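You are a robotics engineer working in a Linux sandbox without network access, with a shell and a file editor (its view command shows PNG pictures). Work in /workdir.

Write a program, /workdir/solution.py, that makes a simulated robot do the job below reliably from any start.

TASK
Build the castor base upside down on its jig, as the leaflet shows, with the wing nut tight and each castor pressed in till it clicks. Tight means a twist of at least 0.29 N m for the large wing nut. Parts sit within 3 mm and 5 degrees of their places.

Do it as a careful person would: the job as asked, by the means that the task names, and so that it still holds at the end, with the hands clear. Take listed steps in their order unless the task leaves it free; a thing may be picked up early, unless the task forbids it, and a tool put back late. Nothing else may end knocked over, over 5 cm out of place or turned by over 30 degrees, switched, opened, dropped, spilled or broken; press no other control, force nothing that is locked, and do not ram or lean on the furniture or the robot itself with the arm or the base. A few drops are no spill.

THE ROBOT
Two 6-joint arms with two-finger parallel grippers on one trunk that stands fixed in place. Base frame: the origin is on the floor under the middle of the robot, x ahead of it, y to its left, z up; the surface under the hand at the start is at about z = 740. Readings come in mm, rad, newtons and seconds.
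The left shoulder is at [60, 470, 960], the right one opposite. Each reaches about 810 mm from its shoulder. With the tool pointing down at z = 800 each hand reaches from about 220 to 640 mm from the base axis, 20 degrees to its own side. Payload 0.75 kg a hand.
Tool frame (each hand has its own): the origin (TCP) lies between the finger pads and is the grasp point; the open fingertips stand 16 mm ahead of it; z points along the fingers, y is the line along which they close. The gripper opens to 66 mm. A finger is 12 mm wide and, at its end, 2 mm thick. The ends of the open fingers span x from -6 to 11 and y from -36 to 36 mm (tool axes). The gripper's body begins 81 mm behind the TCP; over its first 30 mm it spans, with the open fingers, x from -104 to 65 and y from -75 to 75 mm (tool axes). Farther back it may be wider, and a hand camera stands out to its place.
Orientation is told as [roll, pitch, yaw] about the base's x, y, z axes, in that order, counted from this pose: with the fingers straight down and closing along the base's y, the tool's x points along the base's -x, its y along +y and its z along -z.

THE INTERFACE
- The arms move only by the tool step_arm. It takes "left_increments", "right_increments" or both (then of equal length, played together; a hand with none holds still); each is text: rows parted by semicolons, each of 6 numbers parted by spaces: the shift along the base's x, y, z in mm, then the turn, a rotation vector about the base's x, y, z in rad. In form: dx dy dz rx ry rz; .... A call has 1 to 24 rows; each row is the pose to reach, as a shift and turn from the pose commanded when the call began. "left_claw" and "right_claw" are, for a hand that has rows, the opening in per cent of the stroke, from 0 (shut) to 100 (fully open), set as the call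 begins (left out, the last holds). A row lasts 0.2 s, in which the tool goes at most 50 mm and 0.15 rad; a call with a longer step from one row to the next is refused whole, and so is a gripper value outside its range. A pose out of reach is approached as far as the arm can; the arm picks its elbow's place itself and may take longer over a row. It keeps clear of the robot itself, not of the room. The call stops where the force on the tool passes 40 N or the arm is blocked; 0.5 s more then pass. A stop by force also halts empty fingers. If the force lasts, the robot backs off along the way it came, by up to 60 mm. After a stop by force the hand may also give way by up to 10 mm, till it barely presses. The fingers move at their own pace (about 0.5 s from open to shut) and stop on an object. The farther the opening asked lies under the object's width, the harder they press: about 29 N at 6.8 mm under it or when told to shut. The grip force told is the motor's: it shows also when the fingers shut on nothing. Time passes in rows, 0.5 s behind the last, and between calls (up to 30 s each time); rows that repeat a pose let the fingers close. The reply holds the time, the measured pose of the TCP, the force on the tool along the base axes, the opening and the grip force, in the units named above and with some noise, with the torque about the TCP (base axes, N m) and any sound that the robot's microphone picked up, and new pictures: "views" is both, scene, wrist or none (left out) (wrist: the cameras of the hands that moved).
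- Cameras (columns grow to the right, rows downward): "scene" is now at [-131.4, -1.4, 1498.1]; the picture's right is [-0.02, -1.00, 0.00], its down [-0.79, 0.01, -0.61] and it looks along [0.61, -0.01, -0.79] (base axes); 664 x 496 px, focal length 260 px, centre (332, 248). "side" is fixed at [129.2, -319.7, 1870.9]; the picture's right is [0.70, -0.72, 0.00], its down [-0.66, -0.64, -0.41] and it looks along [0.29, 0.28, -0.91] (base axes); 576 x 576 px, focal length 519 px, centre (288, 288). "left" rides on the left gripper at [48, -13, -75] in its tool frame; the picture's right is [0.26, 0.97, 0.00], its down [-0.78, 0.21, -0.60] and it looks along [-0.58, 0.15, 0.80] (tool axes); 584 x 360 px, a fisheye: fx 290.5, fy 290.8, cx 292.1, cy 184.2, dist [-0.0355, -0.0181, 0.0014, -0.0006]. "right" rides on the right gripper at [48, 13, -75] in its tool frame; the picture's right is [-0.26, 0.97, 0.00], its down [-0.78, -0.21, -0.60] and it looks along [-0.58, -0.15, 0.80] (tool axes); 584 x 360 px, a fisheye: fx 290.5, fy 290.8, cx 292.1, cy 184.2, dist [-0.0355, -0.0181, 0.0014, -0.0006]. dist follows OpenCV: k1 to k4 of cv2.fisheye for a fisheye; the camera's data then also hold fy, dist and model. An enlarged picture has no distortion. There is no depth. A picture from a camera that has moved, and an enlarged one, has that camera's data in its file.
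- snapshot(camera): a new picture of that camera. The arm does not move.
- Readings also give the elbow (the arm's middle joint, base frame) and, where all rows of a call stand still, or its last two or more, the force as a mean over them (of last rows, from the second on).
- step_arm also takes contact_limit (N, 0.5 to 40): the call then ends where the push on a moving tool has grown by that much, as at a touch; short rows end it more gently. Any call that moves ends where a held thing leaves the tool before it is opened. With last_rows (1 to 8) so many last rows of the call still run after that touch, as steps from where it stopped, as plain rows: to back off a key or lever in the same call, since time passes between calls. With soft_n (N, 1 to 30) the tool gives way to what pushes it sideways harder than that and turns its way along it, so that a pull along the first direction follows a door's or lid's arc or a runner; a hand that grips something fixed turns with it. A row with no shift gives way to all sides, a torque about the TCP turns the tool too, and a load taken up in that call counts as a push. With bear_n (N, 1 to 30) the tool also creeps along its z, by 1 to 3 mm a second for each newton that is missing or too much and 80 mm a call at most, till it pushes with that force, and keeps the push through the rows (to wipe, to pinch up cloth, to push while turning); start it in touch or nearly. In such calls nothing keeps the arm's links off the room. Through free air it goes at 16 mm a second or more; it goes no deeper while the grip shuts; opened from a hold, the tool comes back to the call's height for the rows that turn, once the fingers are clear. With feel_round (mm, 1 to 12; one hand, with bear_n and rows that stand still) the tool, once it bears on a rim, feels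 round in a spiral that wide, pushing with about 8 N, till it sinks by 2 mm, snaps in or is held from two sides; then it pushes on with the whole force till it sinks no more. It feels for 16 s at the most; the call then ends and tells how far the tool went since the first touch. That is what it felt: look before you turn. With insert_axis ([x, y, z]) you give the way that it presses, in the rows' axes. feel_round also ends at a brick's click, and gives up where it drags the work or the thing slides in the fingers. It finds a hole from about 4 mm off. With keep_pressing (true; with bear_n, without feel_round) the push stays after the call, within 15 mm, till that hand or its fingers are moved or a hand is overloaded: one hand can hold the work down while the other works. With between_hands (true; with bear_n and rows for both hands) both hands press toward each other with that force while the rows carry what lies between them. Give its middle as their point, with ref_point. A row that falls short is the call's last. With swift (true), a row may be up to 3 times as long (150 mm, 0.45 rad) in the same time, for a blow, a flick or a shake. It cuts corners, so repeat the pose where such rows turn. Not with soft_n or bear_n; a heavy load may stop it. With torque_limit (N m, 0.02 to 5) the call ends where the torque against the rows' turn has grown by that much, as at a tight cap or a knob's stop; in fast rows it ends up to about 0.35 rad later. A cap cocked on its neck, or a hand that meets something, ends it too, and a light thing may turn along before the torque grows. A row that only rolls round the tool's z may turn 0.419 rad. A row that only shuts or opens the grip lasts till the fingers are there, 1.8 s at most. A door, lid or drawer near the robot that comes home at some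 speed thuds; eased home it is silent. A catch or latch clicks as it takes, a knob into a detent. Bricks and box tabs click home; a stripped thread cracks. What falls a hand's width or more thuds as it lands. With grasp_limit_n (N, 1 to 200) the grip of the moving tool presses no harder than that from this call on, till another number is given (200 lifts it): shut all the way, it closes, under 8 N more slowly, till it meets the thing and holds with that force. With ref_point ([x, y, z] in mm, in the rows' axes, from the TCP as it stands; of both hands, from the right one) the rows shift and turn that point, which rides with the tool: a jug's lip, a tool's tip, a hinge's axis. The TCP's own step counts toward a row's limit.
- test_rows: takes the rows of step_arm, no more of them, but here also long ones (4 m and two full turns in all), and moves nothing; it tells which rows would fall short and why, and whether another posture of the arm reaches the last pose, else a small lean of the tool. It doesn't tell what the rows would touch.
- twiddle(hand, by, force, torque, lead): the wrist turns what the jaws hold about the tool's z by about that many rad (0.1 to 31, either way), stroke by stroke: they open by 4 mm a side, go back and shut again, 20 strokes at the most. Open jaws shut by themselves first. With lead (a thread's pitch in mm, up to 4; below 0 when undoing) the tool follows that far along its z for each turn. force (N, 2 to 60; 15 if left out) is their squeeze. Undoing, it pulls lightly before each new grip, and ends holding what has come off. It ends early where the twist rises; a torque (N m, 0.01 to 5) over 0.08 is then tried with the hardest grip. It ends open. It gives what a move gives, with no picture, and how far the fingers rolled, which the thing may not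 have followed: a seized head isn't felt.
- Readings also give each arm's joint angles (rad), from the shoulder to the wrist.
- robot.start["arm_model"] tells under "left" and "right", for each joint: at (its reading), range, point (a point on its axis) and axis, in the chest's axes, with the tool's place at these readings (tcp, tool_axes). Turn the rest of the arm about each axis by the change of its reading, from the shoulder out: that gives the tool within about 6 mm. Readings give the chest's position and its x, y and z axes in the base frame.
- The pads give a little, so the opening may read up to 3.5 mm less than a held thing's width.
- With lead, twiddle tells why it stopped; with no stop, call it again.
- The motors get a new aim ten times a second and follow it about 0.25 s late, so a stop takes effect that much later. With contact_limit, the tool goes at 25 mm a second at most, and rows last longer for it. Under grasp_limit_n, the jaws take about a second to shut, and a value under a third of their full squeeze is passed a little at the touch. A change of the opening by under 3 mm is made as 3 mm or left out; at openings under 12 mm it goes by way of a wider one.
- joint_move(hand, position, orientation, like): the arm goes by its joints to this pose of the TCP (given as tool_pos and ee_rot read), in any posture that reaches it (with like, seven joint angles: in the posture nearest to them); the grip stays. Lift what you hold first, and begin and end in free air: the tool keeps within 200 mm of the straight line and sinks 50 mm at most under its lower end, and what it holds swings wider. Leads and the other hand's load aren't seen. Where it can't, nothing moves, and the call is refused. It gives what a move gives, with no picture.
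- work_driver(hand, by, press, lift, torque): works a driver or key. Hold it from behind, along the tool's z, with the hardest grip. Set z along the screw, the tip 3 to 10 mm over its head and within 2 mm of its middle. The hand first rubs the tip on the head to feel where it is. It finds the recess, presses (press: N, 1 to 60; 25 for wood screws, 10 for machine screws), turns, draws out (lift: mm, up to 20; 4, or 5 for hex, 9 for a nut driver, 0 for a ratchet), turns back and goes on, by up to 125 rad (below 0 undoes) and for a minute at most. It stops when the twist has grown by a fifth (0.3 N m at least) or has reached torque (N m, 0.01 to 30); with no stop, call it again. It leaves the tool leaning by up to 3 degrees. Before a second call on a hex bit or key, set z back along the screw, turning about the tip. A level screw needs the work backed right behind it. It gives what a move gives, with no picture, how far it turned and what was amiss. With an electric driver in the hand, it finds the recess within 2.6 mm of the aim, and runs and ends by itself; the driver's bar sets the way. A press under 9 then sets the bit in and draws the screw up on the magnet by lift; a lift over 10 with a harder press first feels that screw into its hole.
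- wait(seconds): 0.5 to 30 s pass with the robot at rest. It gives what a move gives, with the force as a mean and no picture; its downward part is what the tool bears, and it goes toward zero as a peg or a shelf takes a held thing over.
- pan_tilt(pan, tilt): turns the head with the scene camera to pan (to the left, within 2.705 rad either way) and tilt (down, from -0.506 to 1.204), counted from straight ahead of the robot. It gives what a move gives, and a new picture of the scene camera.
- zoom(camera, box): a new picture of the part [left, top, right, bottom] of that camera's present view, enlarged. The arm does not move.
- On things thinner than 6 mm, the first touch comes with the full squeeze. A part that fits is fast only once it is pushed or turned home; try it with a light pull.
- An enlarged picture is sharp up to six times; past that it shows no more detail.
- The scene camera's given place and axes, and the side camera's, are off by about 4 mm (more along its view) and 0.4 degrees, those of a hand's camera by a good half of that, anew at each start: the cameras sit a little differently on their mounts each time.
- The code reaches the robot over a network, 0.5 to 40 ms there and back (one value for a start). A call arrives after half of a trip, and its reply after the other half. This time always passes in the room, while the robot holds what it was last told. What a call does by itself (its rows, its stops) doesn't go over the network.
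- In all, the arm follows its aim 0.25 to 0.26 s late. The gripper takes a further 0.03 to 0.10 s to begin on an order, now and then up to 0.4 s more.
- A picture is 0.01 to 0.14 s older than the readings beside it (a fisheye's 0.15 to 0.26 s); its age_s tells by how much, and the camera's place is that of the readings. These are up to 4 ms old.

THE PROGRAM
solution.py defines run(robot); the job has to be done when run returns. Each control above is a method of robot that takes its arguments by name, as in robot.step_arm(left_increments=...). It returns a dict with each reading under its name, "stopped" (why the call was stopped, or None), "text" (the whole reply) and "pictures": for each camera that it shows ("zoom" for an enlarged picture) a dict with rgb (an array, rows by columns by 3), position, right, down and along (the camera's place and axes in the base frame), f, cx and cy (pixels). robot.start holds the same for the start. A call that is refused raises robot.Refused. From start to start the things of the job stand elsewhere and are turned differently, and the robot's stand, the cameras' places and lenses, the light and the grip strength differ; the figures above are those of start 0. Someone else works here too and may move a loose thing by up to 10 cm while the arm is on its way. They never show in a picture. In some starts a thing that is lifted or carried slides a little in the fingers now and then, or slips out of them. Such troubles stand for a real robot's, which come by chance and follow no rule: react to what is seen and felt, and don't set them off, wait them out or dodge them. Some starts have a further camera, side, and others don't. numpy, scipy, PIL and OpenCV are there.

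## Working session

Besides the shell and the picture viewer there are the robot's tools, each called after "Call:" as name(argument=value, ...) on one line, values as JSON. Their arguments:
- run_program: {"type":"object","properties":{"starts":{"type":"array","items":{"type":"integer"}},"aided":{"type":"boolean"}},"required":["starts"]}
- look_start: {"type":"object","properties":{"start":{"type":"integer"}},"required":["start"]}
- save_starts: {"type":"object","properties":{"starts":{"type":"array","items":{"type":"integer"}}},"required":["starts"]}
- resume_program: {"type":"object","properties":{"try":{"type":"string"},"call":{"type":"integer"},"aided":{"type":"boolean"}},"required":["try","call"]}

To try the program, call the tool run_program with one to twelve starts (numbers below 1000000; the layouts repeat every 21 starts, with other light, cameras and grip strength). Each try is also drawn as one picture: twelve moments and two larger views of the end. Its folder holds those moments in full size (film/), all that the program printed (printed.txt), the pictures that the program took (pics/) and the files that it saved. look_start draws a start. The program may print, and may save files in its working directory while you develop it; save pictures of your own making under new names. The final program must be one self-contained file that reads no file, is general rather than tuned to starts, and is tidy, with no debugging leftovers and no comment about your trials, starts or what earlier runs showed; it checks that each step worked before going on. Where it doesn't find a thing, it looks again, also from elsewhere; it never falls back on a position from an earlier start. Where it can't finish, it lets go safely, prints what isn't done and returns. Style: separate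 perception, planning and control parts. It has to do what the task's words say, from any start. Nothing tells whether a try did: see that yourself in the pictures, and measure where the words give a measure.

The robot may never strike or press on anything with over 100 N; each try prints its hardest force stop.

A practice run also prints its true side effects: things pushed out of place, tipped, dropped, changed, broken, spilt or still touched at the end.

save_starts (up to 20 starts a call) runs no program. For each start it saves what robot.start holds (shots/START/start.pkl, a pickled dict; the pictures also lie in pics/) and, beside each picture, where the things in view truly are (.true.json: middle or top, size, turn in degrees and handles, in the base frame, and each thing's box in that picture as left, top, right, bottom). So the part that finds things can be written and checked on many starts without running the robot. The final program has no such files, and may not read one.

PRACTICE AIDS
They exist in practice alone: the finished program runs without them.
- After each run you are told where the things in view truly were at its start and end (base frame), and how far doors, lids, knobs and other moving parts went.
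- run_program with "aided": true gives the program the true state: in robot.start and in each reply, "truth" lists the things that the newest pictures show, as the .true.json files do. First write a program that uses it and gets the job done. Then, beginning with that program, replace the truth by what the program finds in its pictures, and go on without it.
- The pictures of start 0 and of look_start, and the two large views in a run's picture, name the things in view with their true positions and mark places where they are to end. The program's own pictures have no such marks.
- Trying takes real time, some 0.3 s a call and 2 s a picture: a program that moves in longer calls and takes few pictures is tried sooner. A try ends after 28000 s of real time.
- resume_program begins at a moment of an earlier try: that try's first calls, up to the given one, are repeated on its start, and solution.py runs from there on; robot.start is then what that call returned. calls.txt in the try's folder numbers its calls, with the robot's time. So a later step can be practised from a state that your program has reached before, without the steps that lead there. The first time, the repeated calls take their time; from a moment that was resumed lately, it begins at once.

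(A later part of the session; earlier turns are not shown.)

```bash
cd /workdir; wc -l src/*; cat src/00_head.py src/30_kin.py src/40_arm.py
```

```text
   124 src/00_head.py
   130 src/10_shape.py
   227 src/11_parts.py
    33 src/12_fittings.py
   212 src/20_fit.py
    48 src/21_relief.py
   151 src/22_search.py
   228 src/23_survey.py
   104 src/24_scene.py
   221 src/25_observer.py
    82 src/26_calib.py
    80 src/30_kin.py
   132 src/31_space.py
   104 src/32_grips.py
   294 src/33_plan.py
   253 src/40_arm.py
   426 src/41_work.py
   139 src/90_job.py
  2988 total
"""Builds the five-legged castor base upside down on its jig, in the leaflet's order.

Parts of the program: geometry, part models, perception, planning, control and the job itself.
Lengths are in mm and angles in rad; a pose is a 4 x 4 matrix in the robot's base frame.
"""
import contextlib
import dataclasses
import functools
import itertools
import math

import cv2
import numpy as np
from scipy.spatial import ConvexHull, KDTree
from scipy.spatial.transform import Rotation

# ======================================================================================
# Geometry
# ======================================================================================

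EX, EY, EZ = np.eye(3)
DEG = math.pi / 180
DOWN = np.diag([-1.0, 1.0, -1.0])       # the tool's axes with the fingers straight down


def unit(v):
    v = np.asarray(v, float)
    return v / np.maximum(np.linalg.norm(v, axis=-1, keepdims=True), 1e-12)


def norm(v):
    return float(np.linalg.norm(v))


def wrap(angle):
    return (angle + math.pi) % (2 * math.pi) - math.pi


def rot(vector):
    """The rotation matrix of a rotation vector."""
    return cv2.Rodrigues(np.array(vector, float))[0]


def rotvec(matrix):
    return Rotation.from_matrix(matrix[:3, :3]).as_rotvec()


def frame(rotation=np.eye(3), at=(0, 0, 0)):
    """A pose, or a stack of poses for a stack of rotations or places."""
    pose = np.zeros(np.broadcast_shapes(np.shape(rotation)[:-2], np.shape(at)[:-1]) + (4, 4))
    pose[..., :3, :3], pose[..., :3, 3], pose[..., 3, 3] = rotation, at, 1
    return pose


def shift(*xyz):
    return frame(at=xyz[0] if len(xyz) == 1 else xyz)


def turn(axis, angle):
    """The turn about an axis by an angle, or a stack of turns for an array of angles."""
    cross, angle = np.cross(np.eye(3), axis), np.asarray(angle)[..., None, None]
    return frame(np.eye(3) + np.sin(angle) * cross + (1 - np.cos(angle)) * (cross @ cross))


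def inverse(pose):
    axes = np.swapaxes(pose[..., :3, :3], -1, -2)
    return frame(axes, -(axes @ pose[..., :3, 3:])[..., 0])


def apply(pose, points):
    """Points as they lie at a pose, or at each of a stack of poses."""
    turned = np.asarray(points, float) @ np.swapaxes(pose[..., :3, :3], -1, -2)
    return turned + (pose[..., None, :3, 3] if turned.ndim >= pose.ndim > 2 else pose[..., :3, 3])


def turned_about(pose, point, axis, angle):
    """The pose, turned about an axis through a point; both are given in the base frame."""
    return shift(point) @ turn(axis, angle) @ shift(-np.asarray(point)) @ pose


def raised(pose, height):
    return shift(0, 0, height) @ pose


def lean(pose):
    """The angle between a pose's z and the vertical."""
    return angle_between(pose[:3, 2], EZ)


def heading(vector):
    return math.atan2(vector[1], vector[0])


def angle_between(a, b):
    return math.acos(float(np.clip(unit(a) @ unit(b), -1, 1)))


def swing(a, b):
    """The smallest rotation that takes direction a to direction b."""
    return rot(unit(np.cross(a, b)) * angle_between(a, b))


def twist(step):
    """The pose that a shift and a rotation vector (six numbers) stand for."""
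    return frame(rot(step[3:]), step[:3])


def untwist(pose):
    return np.r_[pose[:3, 3], rotvec(pose)]


def difference(goal, pose):
    """The shift and rotation vector, along the base's axes, from pose to goal."""
    return np.r_[goal[:3, 3] - pose[:3, 3], rotvec(goal[:3, :3] @ pose[:3, :3].T)]


def stepped(pose, step):
    """The pose after a shift and a turn about its origin, both along the base's axes."""
    return frame(rot(step[3:]) @ pose[:3, :3], pose[:3, 3] + step[:3])


def blend(a, b, share):
    return stepped(a, difference(b, a) * share)



# ======================================================================================
# Planning
# ======================================================================================

class Chain:
    """The kinematics of one arm: waist, shoulder, elbow, forearm roll, wrist pitch and roll.

    Joint angles are always the ones that the motors read; offsets and base say how the arm truly
    stands. The wrist is kept bent to one side, since the arm gets stuck where it is straight.
    Most methods take stacks of angles or poses as well.
    """

    UPPER, FORE, HAND = np.array([59.55, 0.0, 300.0]), 300.0, 199.75
    JOINTS = [0, 1, 3, 4, 5, 6]             # the readings have a seventh, unused, joint
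    AXES = np.array([EZ, EY, EY, EZ, EY, EZ])
    CROSS = np.cross(np.eye(3), AXES[:, None])
    SPARE = np.array([0.05, 0.005, 0.25, 0.3, 0.03, 0.12])      # what a plan leaves of each range
    STIFFNESS = np.array([50, 300, 300, 12.5, 115, 8.4])       # N m for each rad

    def __init__(self, model, chest):
        self.shoulder = np.array(chest, float).round() + model["point"][1]
        self.outward = np.sign(self.shoulder[1])
        self.signs = np.where(self.AXES[:, 2] > 0, model["axis"][0][2], 1.0)
        self.stops = np.array(model["range"])[self.JOINTS].T + [[0.004], [-0.004]]
        self.low, self.high = self.stops + [[0.056], [-0.056]]
        self.high[1], self.low[2], self.low[4] = self.stops[1, 1], 0.3, 0.17
        self.offsets, self.base = np.zeros(6), np.eye(4)

    def links(self, q):
        """The rotation after each joint, and the places of the elbow, the wrist and the TCP."""
        angles = (q * self.signs)[..., None, None]
        own = np.eye(3) + np.sin(angles) * self.CROSS + (1 - np.cos(angles)) * (self.CROSS @ self.CROSS)
        turns = list(itertools.accumulate(np.moveaxis(own, -3, 0), np.matmul))
        elbow = self.shoulder + turns[1] @ self.UPPER
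        wrist = elbow + turns[2][..., 2] * self.FORE
        return turns, elbow, wrist, wrist + turns[5][..., 2] * self.HAND

    def reading(self, q):
        """The pose that the robot reads at these joint angles."""
        turns, _, _, tcp = self.links(q)
        return frame(turns[5], tcp)

    def forward(self, q):
        """The true pose at these joint angles."""
        return self.base @ self.reading(q + self.offsets)

    def jacobian(self, q):
        turns, elbow, wrist, tcp = self.links(q)
        axes = np.einsum("jab,jb->ja", np.array(turns), self.AXES) * self.signs[:, None]
        return np.c_[np.cross(axes, tcp - np.array([self.shoulder] * 2 + [elbow] + [wrist] * 3)), axes].T

    def angles(self, reading):
        """The joint angles, elbow up, at which the robot reads a pose; stretched if it is too far."""
        wrist = reading[..., :3, 3] - reading[..., :3, 2] * self.HAND - self.shoulder
        (x, y, z), upper = np.moveaxis(wrist, -1, 0), norm(self.UPPER)
        cosine = (x * x + y * y + z * z - upper ** 2 - self.FORE ** 2) / (2 * upper * self.FORE)
        bend, crank = np.arccos(np.clip(cosine, -1, 1)), math.atan2(self.UPPER[0], self.UPPER[2])
        waist = np.arctan2(y, x)
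        slope = np.arctan2(np.hypot(x, y), z) - np.arctan2(np.sin(bend), upper / self.FORE + np.cos(bend))
        rest = turn(EY, -slope - bend) @ turn(EZ, -waist) @ reading
        return self.signs * np.stack([
            waist, slope - crank, bend + crank, np.arctan2(rest[..., 1, 2], rest[..., 0, 2]),
            np.arccos(np.clip(rest[..., 2, 2], -1, 1)), np.arctan2(rest[..., 2, 1], -rest[..., 2, 0])], -1)

    def solve(self, pose):
        """The joint angles for a true pose, whether they are within the ranges or not."""
        return self.angles(inverse(self.base) @ pose) - self.offsets

    def allows(self, q, spare=0.0):
        return ((q > self.low + spare) & (q < self.high - spare)).all(-1)

    def strain(self, q):
        """How ill a posture suits fine work: stretched, twisted or near the end of a range."""
        room = np.minimum(q - self.low, self.high - q)
        cost = ((np.maximum(0.9 - q[..., 2], 0) / 0.2) ** 2 + (q[..., 3] / 2.2) ** 2
                + (np.maximum(0.7 - q[..., 4], 0) / 0.3) ** 2 + (np.maximum(0.13 - room[..., 1], 0) / 0.07) ** 2
                + ((np.maximum(0.25 - room[..., 4:], 0) / 0.2) ** 2).sum(-1))
        return np.where(self.allows(q, self.SPARE), cost, np.inf)


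# ======================================================================================
# Control
# ======================================================================================

class Trouble(Exception):
    """A step that did not go as planned."""


class Stopped(Trouble):
    """A move that the robot ended early."""


class Mislaid(Trouble):
    """A part that is not where it was thought to be."""

    def __init__(self, body):
        super().__init__(f"the {body.shape.name} is not where it was")
        self.body = body


class Replan(Trouble):
    """A step that has to be planned anew from what a closer look has shown."""


class Arm:
    """One arm: where it truly is, and how its soft joints are brought where they should be."""

    PLAY = np.array([0.12, 0.8, 0.45, 0.2, 0.3, 0.25]) * DEG     # a joint trails its aim by this
    GIVE = np.array([0, 2, 1, 3, 2, 0]) * 1e-3 * DEG            # sag for each mm of lever
    STROKE = 66.0

    def __init__(self, rig, side):
        self.rig, self.side = rig, side
        start = rig.robot.start
        self.chain = Chain(start["arm_model"][side], start["chest position"])
        self.read(start)
        self.lens = View(start["pictures"][side])
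        self.mount = inverse(self.chain.reading(self.q)) @ self.lens.told
        self.bias = np.zeros(6)                     # where the joints rest, beyond their sag
        self.aim = self.q - self.sag(self.q)        # the joint angles that were last commanded
        self.synced = False                         # whether those are known, not just guessed
        self.load = None

    def read(self, reply):
        side = self.side
        axes = Rotation.from_euler("xyz", reply[side + "_ee_rot"]).as_matrix() @ DOWN
        coarse = np.array(reply[side + "_joint angles"])[Chain.JOINTS]
        fine = self.chain.angles(frame(axes, reply[side + "_tool_pos"]))
        self.q = fine if abs(fine - coarse).max() < 0.02 else coarse
        self.opening = reply[side + "_grip_width"]

    @property
    def pose(self):
        return self.chain.forward(self.q)

    def points(self, *openings):
        """Points all over the hand and its load, in the tool's frame."""
        points = hand_points(self.chain, self.opening, *openings)
        return np.r_[points, apply(self.load.held, self.load.shape.cloud)] if self.load else points

    def sag(self, q):
        return self.bias - self.chain.jacobian(q)[2] * self.GIVE

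    def send(self, aims, opening=None):
        """Commands a row for each set of joint angles."""
        options = {} if opening is None else {self.side + "_claw": float(min(100 * opening / self.STROKE, 100))}
        for first in range(0, len(aims), 24):
            chunk, origin = np.clip(aims[first:first + 24], *self.chain.stops), self.chain.reading(self.aim)
            rows = [difference(self.chain.reading(aim), origin) for aim in chunk]
            options[self.side + "_increments"] = "; ".join(
                " ".join(f"{value:.5f}" for value in row) for row in rows)
            reply = self.rig.call("step_arm", **options)
            if reply["stopped"] or "out of reach" in reply["text"]:
                self.lose_aim()
                raise Stopped(f"the {self.side} arm stopped: {reply['stopped'] or 'out of reach'}")
            self.aim = chunk[-1]

    def lose_aim(self):
        """Takes up from the readings, after the robot has changed the commanded pose itself."""
        self.aim, self.synced = self.q - self.sag(self.q), False

    def sync(self, q=None):
        """Commands a pose outright, in free air, so that the steps from it are known again."""
        q = self.q if q is None else q
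        aim = q - self.sag(q)
        pose = self.chain.reading(aim)
        angles = Rotation.from_matrix(pose[:3, :3] @ DOWN).as_euler("xyz")
        reply = self.rig.call("joint_move", hand=self.side, position=pose[:3, 3].tolist(),
                              orientation=angles.tolist(), like=np.insert(aim, 2, 0).tolist())
        self.aim, self.synced = aim, True
        if reply["stopped"] or abs(self.q - q).max() > 0.1:
            self.lose_aim()

    def follow(self, path, opening=None, rest=0, free=True):
        """Takes the joints along a list of angles, leading each by what its friction holds back.

        rest is the number of rows to stand still after that; free says that the hand ends in
        free air, where the way the joints trail tells how far they sag.
        """
        aims = [self.aim]
        held, way = self.q.copy(), np.zeros(6)
        lead = np.clip(self.aim - self.q + self.sag(self.q), -self.PLAY, self.PLAY)
        for goal in path:
            way = np.where(abs(goal - held) > 0.04 * DEG, np.sign(goal - held), 0)
            held, lead = np.where(way, goal, held), np.where(way, way * self.PLAY, lead * 0.5)
            aims += self.rows_between(aims[-1], goal - self.sag(goal) + lead)
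        self.send(aims[1:] + aims[-1:] * rest, opening)
        if free:
            trailing = self.aim - self.q + self.sag(self.q)
            expected = np.where(way, way * self.PLAY, np.clip(trailing, -self.PLAY, self.PLAY))
            step = np.clip((expected - trailing) * 0.55, -0.4 * DEG, 0.4 * DEG)
            self.bias = np.clip(self.bias + step, -2 * DEG, 2 * DEG)

    def rows_between(self, old, new):
        """Aims from old to new, so many that no row is too long."""
        count = 1
        while True:
            aims = np.linspace(old, new, count + 1)
            poses = self.chain.reading(aims)
            steps = np.array([difference(a, b) for a, b in zip(poses[1:], poses)])
            excess = max(np.linalg.norm(steps[:, :3], axis=1).max() / 48,
                         np.linalg.norm(steps[:, 3:], axis=1).max() / 0.145,
                         abs(new - old).max() / count / 0.25)
            if excess <= 1:
                return list(aims[1:])
            count = max(count + 1, int(count * excess))

    def line(self, goal, pace=30.0, **options):
        """Takes the tool straight to a pose, by pace in each row."""
        start = self.pose
        step = difference(goal, start)
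        count = max(1, math.ceil(max(norm(step[:3]) / pace, norm(step[3:]) / 0.11)))
        self.trace([blend(start, goal, (k + 1) / count) for k in range(count)], **options)

    def trace(self, poses, **options):
        path = self.chain.solve(np.array(poses))
        if not self.chain.allows(path, -0.04).all() or abs(np.diff([self.q, *path], axis=0)).max() > 1.5:
            raise Trouble(f"a move of the {self.side} arm is out of reach")
        self.follow(path, **options)

    def settle(self, goal, across=0.6, along=1.5, lean=0.6 * DEG, tries=5, point=(0, 0, 0)):
        """Nudges the joints till a point of the tool is at its place in the goal."""
        for count in range(tries + 1):
            miss = apply(goal, point) - apply(self.pose, point)
            if (norm(miss[:2]) < across and abs(miss[2]) < along
                    and norm(difference(goal, self.pose)[3:]) < lean):
                return True
            if count < tries:
                self.follow([self.q + self.nudge(goal, point, across, along, lean)])
        return False

    def nudge(self, goal, point, across, along, lean):
        """The joints' step toward a goal, leaving alone those that need not move."""
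        pose, jacobian = self.pose, self.chain.jacobian(self.q)
        jacobian[:3] += np.cross(jacobian[3:].T, pose[:3, :3] @ point).T
        miss = np.r_[apply(goal, point) - apply(pose, point), difference(goal, pose)[3:]]
        scale = 1 / np.array([across, across, along, lean, lean, lean])
        jacobian, miss = jacobian * scale[:, None], miss * scale
        jitter = np.linalg.norm(jacobian * self.PLAY * 0.3, axis=0) ** 2
        best, least = np.zeros(6), math.inf
        for moving in map(np.array, itertools.product((False, True), repeat=6)):
            if moving.any():
                step = np.zeros(6)
                step[moving] = np.linalg.lstsq(jacobian[:, moving], miss, rcond=None)[0]
                cost = norm(jacobian @ step - miss) ** 2 + jitter[moving].sum() * 0.3
                if cost < least and abs(step).max() < 0.3:
                    best, least = step, cost
        return best

    def press(self, goal, point, force):
        """Aims so far beyond a pose that a point of the tool, held up there, bears straight down."""
        q = self.chain.solve(goal)
        jacobian = self.chain.jacobian(q)
        torques = -force * (jacobian[2] + np.cross(jacobian[3:].T, goal[:3, :3] @ point)[:, 2]) / 1000
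        aim = q - self.sag(q) + torques / Chain.STIFFNESS + np.clip(torques / Chain.STIFFNESS, -self.PLAY, self.PLAY)
        self.send([*np.linspace(self.aim, aim, 4)[1:], aim])

    def relax(self):
        """Stops bearing on what the hand touches."""
        self.follow([self.q], free=False)

    def roll(self, angle, opening=None, pause=0):
        """Rolls the hand to an angle about the tool's z, after a pause of so many rows for the fingers."""
        aim = np.r_[self.aim[:5], angle * self.chain.signs[5]]
        aims = np.linspace(self.aim, aim, 2 + int(abs(aim - self.aim)[5] / 0.4))[1:]
        self.send([self.aim] * pause + list(aims), opening)

    @property
    def rolled(self):
        """The roll that was commanded, and the one that was reached."""
        return self.aim[5] * self.chain.signs[5], self.q[5] * self.chain.signs[5]

    def grip(self, opening):
        self.send([self.aim] * 2, opening)

    def fingers(self):
        """The fingers as bodies in the tool's frame."""
        return [Body(shift(0, side * self.opening / 2, 0), shape=FINGERS[side]) for side in (1, -1)]

    def pixels(self, tool, points):
        """Where some points lie in the wide picture of the hand's camera, with the tool at a pose."""
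        local = apply(inverse(tool @ self.mount), points)
        return unit(local[..., :2]) * np.arccos(unit(local)[..., 2:]) * self.lens.f * 0.985 + self.lens.centre

    def margin(self, tool, point):
        """How many pixels inside that picture a point lies."""
        pixel = self.pixels(tool, point)
        return min(*pixel, *(self.lens.size - pixel))

    def picture(self, points=None):
        """An enlarged picture from the hand's camera that takes in some points, or the fingers."""
        camera, box = self.pose @ self.mount, np.array([[92.0, 0.0], [492.0, 360.0]])
        if points is not None:
            pixels, size = self.pixels(self.pose, points), self.lens.size
            middle = (pixels.min(0) + pixels.max(0)) / 2
            half = np.minimum(np.maximum(np.ptp(pixels, axis=0) / 2, 55), [200, size[1] / 2])
            middle = np.clip(middle, half, size - half)
            box = np.array([middle - half, middle + half])
        reply = self.rig.call("zoom", camera=self.side, box=box.ravel().round(1).tolist())
        view = View(reply["pictures"]["zoom"], Body(camera))
        view.covers = [(b.shape, inverse(self.mount) @ b.pose, True) for b in self.fingers()]
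        return view


class Rig:
    """The robot: both arms and the head."""

    def __init__(self, robot):
        self.robot, self.head, self.snaps = robot, None, 0
        self.arms = [Arm(self, "left"), Arm(self, "right")]

    def call(self, control, **arguments):
        try:
            reply = getattr(self.robot, control)(**arguments)
        except self.robot.Refused as refusal:
            raise Trouble(f"{control} was refused: {refusal}") from refusal
        if "left_tool_pos" in reply:
            self.snaps += str(reply.get("heard")).count("snap")
            for arm in self.arms:
                arm.read(reply)
        return reply

    def head_view(self):
        """One sharp picture of all the work top, out of enlarged parts of the head's."""
        self.head = self.head or View(self.call("pan_tilt", pan=0, tilt=0.85)["pictures"]["scene"])
        pixels = self.head.project([*itertools.product((220, 900), (-760, 620), [TABLE]), (970, 0, TABLE + 270)])
        low, high = np.maximum(pixels.min(0), 0), np.minimum(pixels.max(0), self.head.size)
        tile = self.head.size / min(6, 1500 / self.head.f)
        firsts = map(np.linspace, low, high - tile, np.ceil((high - low) / tile).astype(int))
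        return View(stitch([self.call("zoom", camera="scene", box=np.r_[first, first + tile].tolist())["pictures"]["zoom"]
                            for first in map(np.array, itertools.product(*firsts))]))
```

```bash
cd /workdir; cat src/41_work.py
```

```text
def field(point, half):
    """The corners of a cube round a point, for a picture to take in."""
    return point + half * np.array(list(itertools.product((-1, 1), repeat=3)))


class Worker:
    """The skills: moving about, looking, taking, putting down, seating and turning the hub."""

    def __init__(self, rig, scene):
        self.rig, self.scene = rig, scene
        self.observer, self.planner = Observer(scene), Planner(scene, rig.arms)

    def travel(self, arm, pose, opening=None, rest=0):
        """Takes a hand through free air to a pose."""
        points = arm.points() if opening is None else arm.points(opening)
        q = arm.chain.solve(pose)
        route = Space(self.scene).route(arm.chain, arm.q, q, points) if arm.chain.allows(q, -0.03) else None
        if route is None:
            raise Trouble(f"the {arm.side} arm has no free way to where it is needed")
        arm.follow(route, opening, rest)

    def park(self, but=None):
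        for arm in self.rig.arms:
            pose = park_pose(arm.chain)
            if arm is not but and norm(difference(pose, arm.pose)[:3]) > 50:
                self.travel(arm, pose)

    def look_from(self, arm, tool, opening=None):
        """Brings a hand to where its camera has a good view of what it would grip at a tool pose."""
        pose = Space(self.scene).above(look_pose(tool), arm.points(opening or arm.opening), 6)
        self.travel(arm, pose, opening, rest=2)

    def picture_of(self, arm, body):
        return arm.picture(apply(body.pose, body.shape.corners(22)))

    def calibrate(self):
        """Looks at the hub from some sides with each hand, to learn how the arms truly stand."""
        hub, calibration = self.scene.hub, Calibration(self.rig.arms, self.scene.hub)
        for arm in self.rig.arms:
            found = 0
            for view in ((0, 55, 240), (40, 45, 230), (0, 58, 240, 69), (-40, 45, 230), (0, 58, 240, -69),
                         (20, 38, 270), (-20, 38, 270), (0, 45, 300)):
                pose = view_pose(arm, self.scene.centre + 50 * EZ, *view)
                if found < 5 and arm.chain.allows(arm.chain.solve(pose), 0.05):
                    self.travel(arm, pose, arm.STROKE, rest=2)
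                    picture = arm.picture()
                    if mount := find_mount(picture, arm.mount, arm.fingers()):
                        calibration.add(arm, mount, False)
                    if find_camera(picture, hub, 0.05 if found else 0.2):
                        calibration.add(arm, picture.camera, True)
                        calibration.solve()
                        found += 1
            self.park()
            if found < 3:
                raise Trouble(f"the {arm.side} hand's camera does not find the hub")

    def survey(self):
        self.park()
        self.observer.overview(self.rig.head_view())

    def inspect(self, point):
        """Looks for loose parts round a point, with the camera of the nearer hand."""
        arm = min(self.rig.arms, key=lambda arm: norm(point - arm.chain.shoulder))
        space = Space(self.scene)
        for view in itertools.product((0, 35, -35), (70, 58, 82, 46), (260, 320)):
            pose = view_pose(arm, point, *view)
            if arm.chain.allows(arm.chain.solve(pose), 0.05) and space.clearance(pose, arm.points()) > space.GAP:
                self.park(but=arm)
                self.travel(arm, pose, arm.STROKE, rest=2)
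                self.observer.close_view(arm.picture())
                return

    def sight(self, move):
        """Looks closely at a move's part; gives the number of the grip to take it with, and the picture."""
        arm, body, grips = move.arm, move.body, GRIPS[move.body.shape]
        grip = self.planner.grip_for(move, 0.15)
        self.park(but=arm)
        for _ in range(3):
            self.look_from(arm, body.pose @ grips.poses[grip], grips.openings[grip])
            view = self.picture_of(arm, body)
            if not self.observer.refine(view, body):
                self.scene.loose.remove(body)
                raise Mislaid(body)
            grip = self.planner.grip_for(move, 1.0)
            if grip is None:
                raise Replan
            if abs(arm.chain.solve(look_pose(body.pose @ grips.poses[grip])) - arm.q).max() < 0.6:
                break
        return grip, view

    def reach(self, arm, tool, opening):
        """Brings the open fingers down round what they are to grip."""
        over = Space(self.scene).above(tool, hand_points(arm.chain, opening))
        self.travel(arm, over, opening)
        arm.settle(over, 1.5, 5.0, 1.5 * DEG, tries=2)
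        arm.line(tool, pace=10)
        if difference(tool, arm.pose)[2] < -7:
            raise Trouble("the fingers met something on their way down")
        arm.settle(tool, 0.9, 1.1, 1.5 * DEG, tries=3)

    def grasp(self, arm, body, grip):
        grips = GRIPS[body.shape]
        self.reach(arm, body.pose @ grips.poses[grip], grips.openings[grip])
        arm.grip(0)
        if not -4.5 < arm.opening - grips.widths[grip] < 3:
            raise Trouble(f"the fingers did not close on the {body.shape.name} as planned")
        held = inverse(arm.pose) @ body.pose
        held = shift(0, -(held @ grips.poses[grip])[1, 3], 0) @ held
        self.scene.loose.remove(body)
        arm.load = Load(body.shape, held, grips.widths[grip], grips.openings[grip], grips.presses[grip])

    def lift(self, arm):
        arm.trace([raised(arm.pose, height) for height in (4, 9, 18, 32)])
        self.check_grip(arm)

    def check_grip(self, arm):
        if arm.opening < arm.load.width - 8:
            raise Trouble(f"the {arm.load.shape.name} has slipped out of the fingers")

    def look_at_load(self, arm, around=np.zeros((0, 3))):
        """Fits the held part anew; gives the picture, which takes in some more points, and the part's body."""
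        self.check_grip(arm)
        load = arm.load
        cloud = apply(load.held, load.shape.cloud)
        view = arm.picture(np.r_[around, apply(arm.pose, cloud[np.linalg.norm(cloud, axis=1) < 65]),
                                 field(apply(arm.pose, PAD), 22)])
        body = self.observer.find_load(view, arm.pose, load)
        return view, body or Body(arm.pose @ load.held, shape=load.shape)

    def release(self, arm, expected):
        """Lets go and looks where the part has come to rest; gives the picture and the part's body."""
        load, tool = arm.load, arm.pose
        arm.relax()
        arm.grip(load.opening)
        arm.load, body = None, Body(expected, shape=load.shape)
        self.scene.loose.append(body)
        self.look_from(arm, tool)
        view = self.picture_of(arm, body)
        if not self.observer.find_released(view, body):
            self.scene.loose.remove(body)
            raise Mislaid(body)
        return view, body

    def put_down(self, arm, staging=None):
        """Puts the held part on a free place of the work top."""
        load = arm.load
        staging = staging or self.planner.staging(Body(arm.pose @ load.held, shape=load.shape))
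        for _ in range(3):
            place, held = staging.best(Space(self.scene), arm, load), load.held
            if place is None:
                raise Trouble(f"there is no free place for the {load.shape.name}")
            self.travel(arm, raised(place, 25) @ inverse(held), rest=2)
            self.look_at_load(arm)
            if norm(difference(load.held, held)[3:]) < 8 * DEG:
                break
        tool = place @ inverse(load.held)
        arm.line(raised(tool, 6), pace=10)
        arm.settle(raised(tool, 5), 3.0, 1.5, 1.0 * DEG, tries=2)
        arm.line(raised(tool, -2.5), pace=3, free=False)
        self.release(arm, place)

    def seat(self, arm):
        """Puts the held part into an empty seat, or down again if it is not held so that it can go in."""
        load = arm.load
        for _ in range(3):
            choice, held = self.planner.seat_for(arm, load), load.held
            if choice is None:
                self.put_down(arm)
                return
            insertion = Insertion(self, arm, *choice)
            insertion.sight()
            if norm(difference(load.held, held)[3:]) < 8 * DEG:
                break
        insertion.enter()
        self.finish(insertion)

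    def finish(self, insertion):
        """Takes a part the rest of the way into its seat, lets go and checks that it sits."""
        arm, shape = insertion.arm, insertion.shape
        if arm.load.presses:
            clicked = insertion.press()
        else:
            clicked = False
            arm.line(insertion.tool(insertion.fitting.end), pace=6, free=False)
        view, body = self.release(arm, insertion.seat)
        slot = self.observer.seated_slot(view, body)
        if slot is None:
            raise Replan
        if clicked or shape is not CASTOR:
            self.scene.adopt(body, slot)

    def carry_out(self, move):
        """Takes a loose part to its seat or to a staging place. One that sits already is left there."""
        arm, body = move.arm, move.body
        grip, view = self.sight(move)
        slot = self.observer.seated_slot(view, body) if body.shape is self.scene.next_shape() else None
        if slot is not None and body.shape is not CASTOR:
            self.scene.adopt(body, slot)
            return
        self.planner.tried.append(body.pose @ GRIPS[body.shape].poses[grip])
        self.grasp(arm, body, grip)
        if slot is not None and arm.load.presses:
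            insertion = Insertion(self, arm, slot, self.scene.seat_like(body, slot))
            insertion.look()
            self.finish(insertion)
        else:
            self.lift(arm)
            if move.staging:
                self.put_down(arm, move.staging)
            else:
                self.seat(arm)
        self.planner.tried.pop()

    def turn_hub(self, angle):
        """Turns the hub by as much of an angle as one push on a leg can."""
        push = self.planner.push(angle)
        if push is None:
            raise Trouble("no leg is within reach to turn the hub by")
        arm, scene = push.arm, self.scene
        self.park(but=arm)
        self.travel(arm, Space(scene).above(push.start, hand_points(arm.chain, 0)), 0)
        arm.line(push.start, pace=12)
        arm.settle(push.start, 2.0, 2.0, 2 * DEG, tries=1)
        arm.line(push.path[0], pace=6)
        easing = [blend(*push.path[-2:], share) for share in (0.4, 0.68, 0.87, 1)]     # or the hub coasts on
        arm.trace([*push.path[1:-1], *easing], rest=1, free=False)
        scene.turn_hub(push.angle)
        arm.line(arm.pose @ inverse(push.path[0]) @ blend(push.path[0], push.start, 0.6), pace=6)
        self.look_from(arm, arm.pose, 50)
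        self.look_at_leg(arm, push.slot)

    def look_at_leg(self, arm, slot):
        leg = Body(self.scene.hub.pose @ seat_pose(LEG, slot), shape=LEG)
        pose = self.observer.find_leg(self.picture_of(arm, leg), leg.pose, slot)
        if pose is None:
            raise Trouble("a fitted leg is not where it should be")
        return pose

    def tighten(self):
        """Holds a leg with one hand and runs the nut down with the other till it is tight."""
        fork = self.planner.fork()
        brace = fork and self.planner.brace(fork)
        if not brace:
            raise Trouble("the nut and a leg are not both within reach")
        helper, slot, grip = brace
        self.park(but=helper)
        self.look_from(helper, self.scene.hub.pose @ seat_pose(LEG, slot) @ grip, 60)
        self.reach(helper, self.look_at_leg(helper, slot) @ grip, 60)
        helper.grip(0)
        if abs(helper.opening - 33) > 5:
            raise Trouble("the fingers did not close on a leg's end")
        self.travel(fork.arm, fork.pose(STUD_TOP + 32), Arm.STROKE, rest=2)
        Spanner(self, fork).run()
        self.park(but=helper)
        helper.grip(60)

    def recover(self):
        """Frees the hands after a step that went wrong, and puts down what they still carry."""
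        for arm in sorted(self.rig.arms, key=lambda arm: norm(arm.pose[:2, 3] - self.scene.centre[:2])):
            if arm.load and arm.opening < arm.load.width - 8:
                arm.load = None
            if not arm.load and 5 < arm.opening < 55:
                arm.relax()
                arm.grip(arm.opening + 10)
            if way_up := Space(self.scene).climb(arm.chain, arm.q, arm.points())[1:]:
                arm.follow(way_up, free=False)
            if not arm.synced:
                arm.sync()
        for arm in self.rig.arms:
            if arm.load:
                self.put_down(arm)


class Insertion:
    """Bringing a held part into a seat, by what the hand's camera sees of both."""

    OFFSETS = np.array([(0, 0, 0), (0, 0, 0), (1, 0, 0), (-0.5, 0.9, 0), (-0.5, -0.9, 0)])     # of the tries

    def __init__(self, worker, arm, slot, seat):
        self.worker, self.arm, self.slot, self.shape = worker, arm, slot, arm.load.shape
        self.fitting = FITTINGS[self.shape]
        self.support = worker.scene.hub.pose @ support_pose(self.shape, slot)
        self.local, self.offset = inverse(self.support) @ seat, np.zeros(3)

    @property
    def seat(self):
        return self.support @ self.local

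    @property
    def tip(self):
        """The part's leading end, in the tool's frame."""
        return apply(self.arm.load.held, self.fitting.tip)

    @property
    def miss(self):
        """Where the leading end is, from where it is when the part sits."""
        return apply(self.arm.pose, self.tip) - apply(self.seat, self.fitting.tip) - self.offset

    def tool(self, height):
        return shift(self.offset + height * EZ) @ self.seat @ inverse(self.arm.load.held)

    @property
    def mouth(self):
        return apply(self.seat, self.fitting.tip) + self.fitting.entry * EZ

    def look(self, doubt=3.0):
        """Fits the part and its seat anew; tells whether the seat was seen."""
        on_leg = self.fitting.support is LEG
        around = field(self.mouth, 32) if on_leg else field(self.worker.scene.centre + 55 * EZ, 45)
        view, body = self.worker.look_at_load(self.arm, np.r_[around, field(self.mouth, 20)])
        support = self.worker.observer.find_support(view, self.shape, self.slot, self.support, [body], doubt)
        if support is not None:
            self.support = support
        return support is not None

    def sight(self):
        """Finds the seat from over it, or from farther back if it is not well in the picture there."""
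        arm, space, over = self.arm, Space(self.worker.scene), self.tool(self.fitting.entry + 14)
        back = unit((over @ arm.mount)[:3, 2] * [-1, -1, 0])
        poses = [over] + [space.above(shift(back * distance) @ over, arm.points(), 5) for distance in (35, 70, 105)]
        poses = [pose for pose in poses if arm.chain.allows(arm.chain.solve(pose), -0.02)]
        poses.sort(key=lambda pose: -min(arm.margin(pose, self.mouth), 35))
        for pose in poses[:3]:
            self.worker.travel(arm, pose, rest=2)
            if self.look():
                return
        raise Trouble(f"the seat of the {self.shape.name} is not to be seen")

    def align(self):
        """Brings the leading end just over the mouth."""
        height, play = self.fitting.entry + 3.5, self.fitting.play
        if norm(self.miss[:2]) > 25:
            self.worker.travel(self.arm, self.tool(height + 10))
        self.arm.line(self.tool(height + 1), pace=8)
        for _ in range(4):
            self.arm.settle(self.tool(height), 0.75 * play, 1.8, 0.7 * DEG, tries=4, point=self.tip)
            self.arm.send([self.arm.aim])
            self.look(doubt=1.0)
            if norm(self.miss[:2]) < play and norm(difference(self.tool(height), self.arm.pose)[3:]) < 1.3 * DEG:
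                return

    def enter(self):
        """Gets the leading end into the mouth, trying again where it lands on the rim."""
        entry = self.fitting.entry
        depth = max(self.fitting.end, entry - 10)
        for offset in self.OFFSETS:
            self.offset = offset * self.fitting.play
            self.align()
            self.arm.line(self.tool(depth), pace=4, rest=1, free=False)
            seen = self.look()
            self.offset = np.zeros(3)
            if self.miss[2] < max(entry - 4, min(entry + 0.5, 3)) and norm(self.miss[:2]) < 3:
                return
            self.arm.line(raised(self.arm.pose, entry + 6 - self.miss[2]), pace=6)
            if not seen:
                self.sight()
        raise Trouble(f"the {self.shape.name} does not go into its seat")

    def press(self):
        """Presses the part down, harder and harder; tells whether it clicked."""
        arm, snaps = self.arm, self.worker.rig.snaps
        arm.line(self.tool(2), pace=4, free=False)
        for force in (10, 16, 21, 25, 29, 32):
            arm.press(self.tool(0.5), self.tip, force)
            if self.worker.rig.snaps > snaps:
                return True
        return False


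class Spanner:
    """Running the wing nut down by half turns, with the fingers astride it."""

    TIGHT_LAG = 5.5 * DEG       # of the roll joint: some 0.7 N m, well over what is asked
    ASTRIDE, END = 26.0, 2.95

    def __init__(self, worker, fork):
        self.worker, self.scene, self.fork, self.arm = worker, worker.scene, fork, fork.arm
        self.level, self.posture = math.inf, fork.arm.q

    def run(self):
        height = self.measure()
        for _ in range(24):
            self.lower(max(HUB_TOP + DISC_TOP + WASHER_TOP + height + 4, 87))
            firm = self.stroke(slowly=height < 0.9)
            height = self.measure()
            if firm and height < 0.5:
                self.scene.tight = True
                return
        raise Trouble("the wing nut does not come down")

    def measure(self):
        """The nut's height over the washer."""
        height = self.worker.observer.find_nut(self.arm.picture(field(self.scene.centre + 78 * EZ, 45)))
        if height is None:
            raise Trouble("the wing nut is not to be seen on the stud")
        return height

    def lower(self, level):
        if abs(level - self.level) > 2 or (level == 87 != self.level):
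            self.level = level
            self.arm.line(self.fork.pose(level), pace=8)
            self.arm.settle(self.fork.pose(level), 1.0, 1.5, 1.0 * DEG, point=(0, 0, 12))

    def stroke(self, slowly):
        """Turns the nut by up to half a turn; tells whether it came up tight."""
        arm, firm, self.posture = self.arm, False, self.arm.q
        self.roll(self.fork.roll_for(self.scene.hub.pose @ self.scene.fitted[NUT, 0]))
        for count in range(60):
            lag = np.subtract(*arm.rolled)
            step = (0.25 if lag < 2 * DEG else 0.12) if slowly else math.inf
            self.roll(min(arm.rolled[0] + step, self.END), *(() if count else (self.ASTRIDE, 3)))
            firm = np.subtract(*arm.rolled) > self.TIGHT_LAG
            if firm or arm.rolled[0] > self.END - 0.01:
                break
        self.roll(arm.rolled[1] - 0.2, arm.STROKE)
        self.roll(0, arm.STROKE, 1)
        return firm

    def roll(self, angle, opening=None, pause=0):
        """Rolls the hand. The robot stops where a wing slips off a finger, which does no harm."""
        try:
            self.arm.roll(angle, opening, pause)
        except Stopped:
            self.arm.sync(np.r_[self.posture[:5], self.arm.q[5]])
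```

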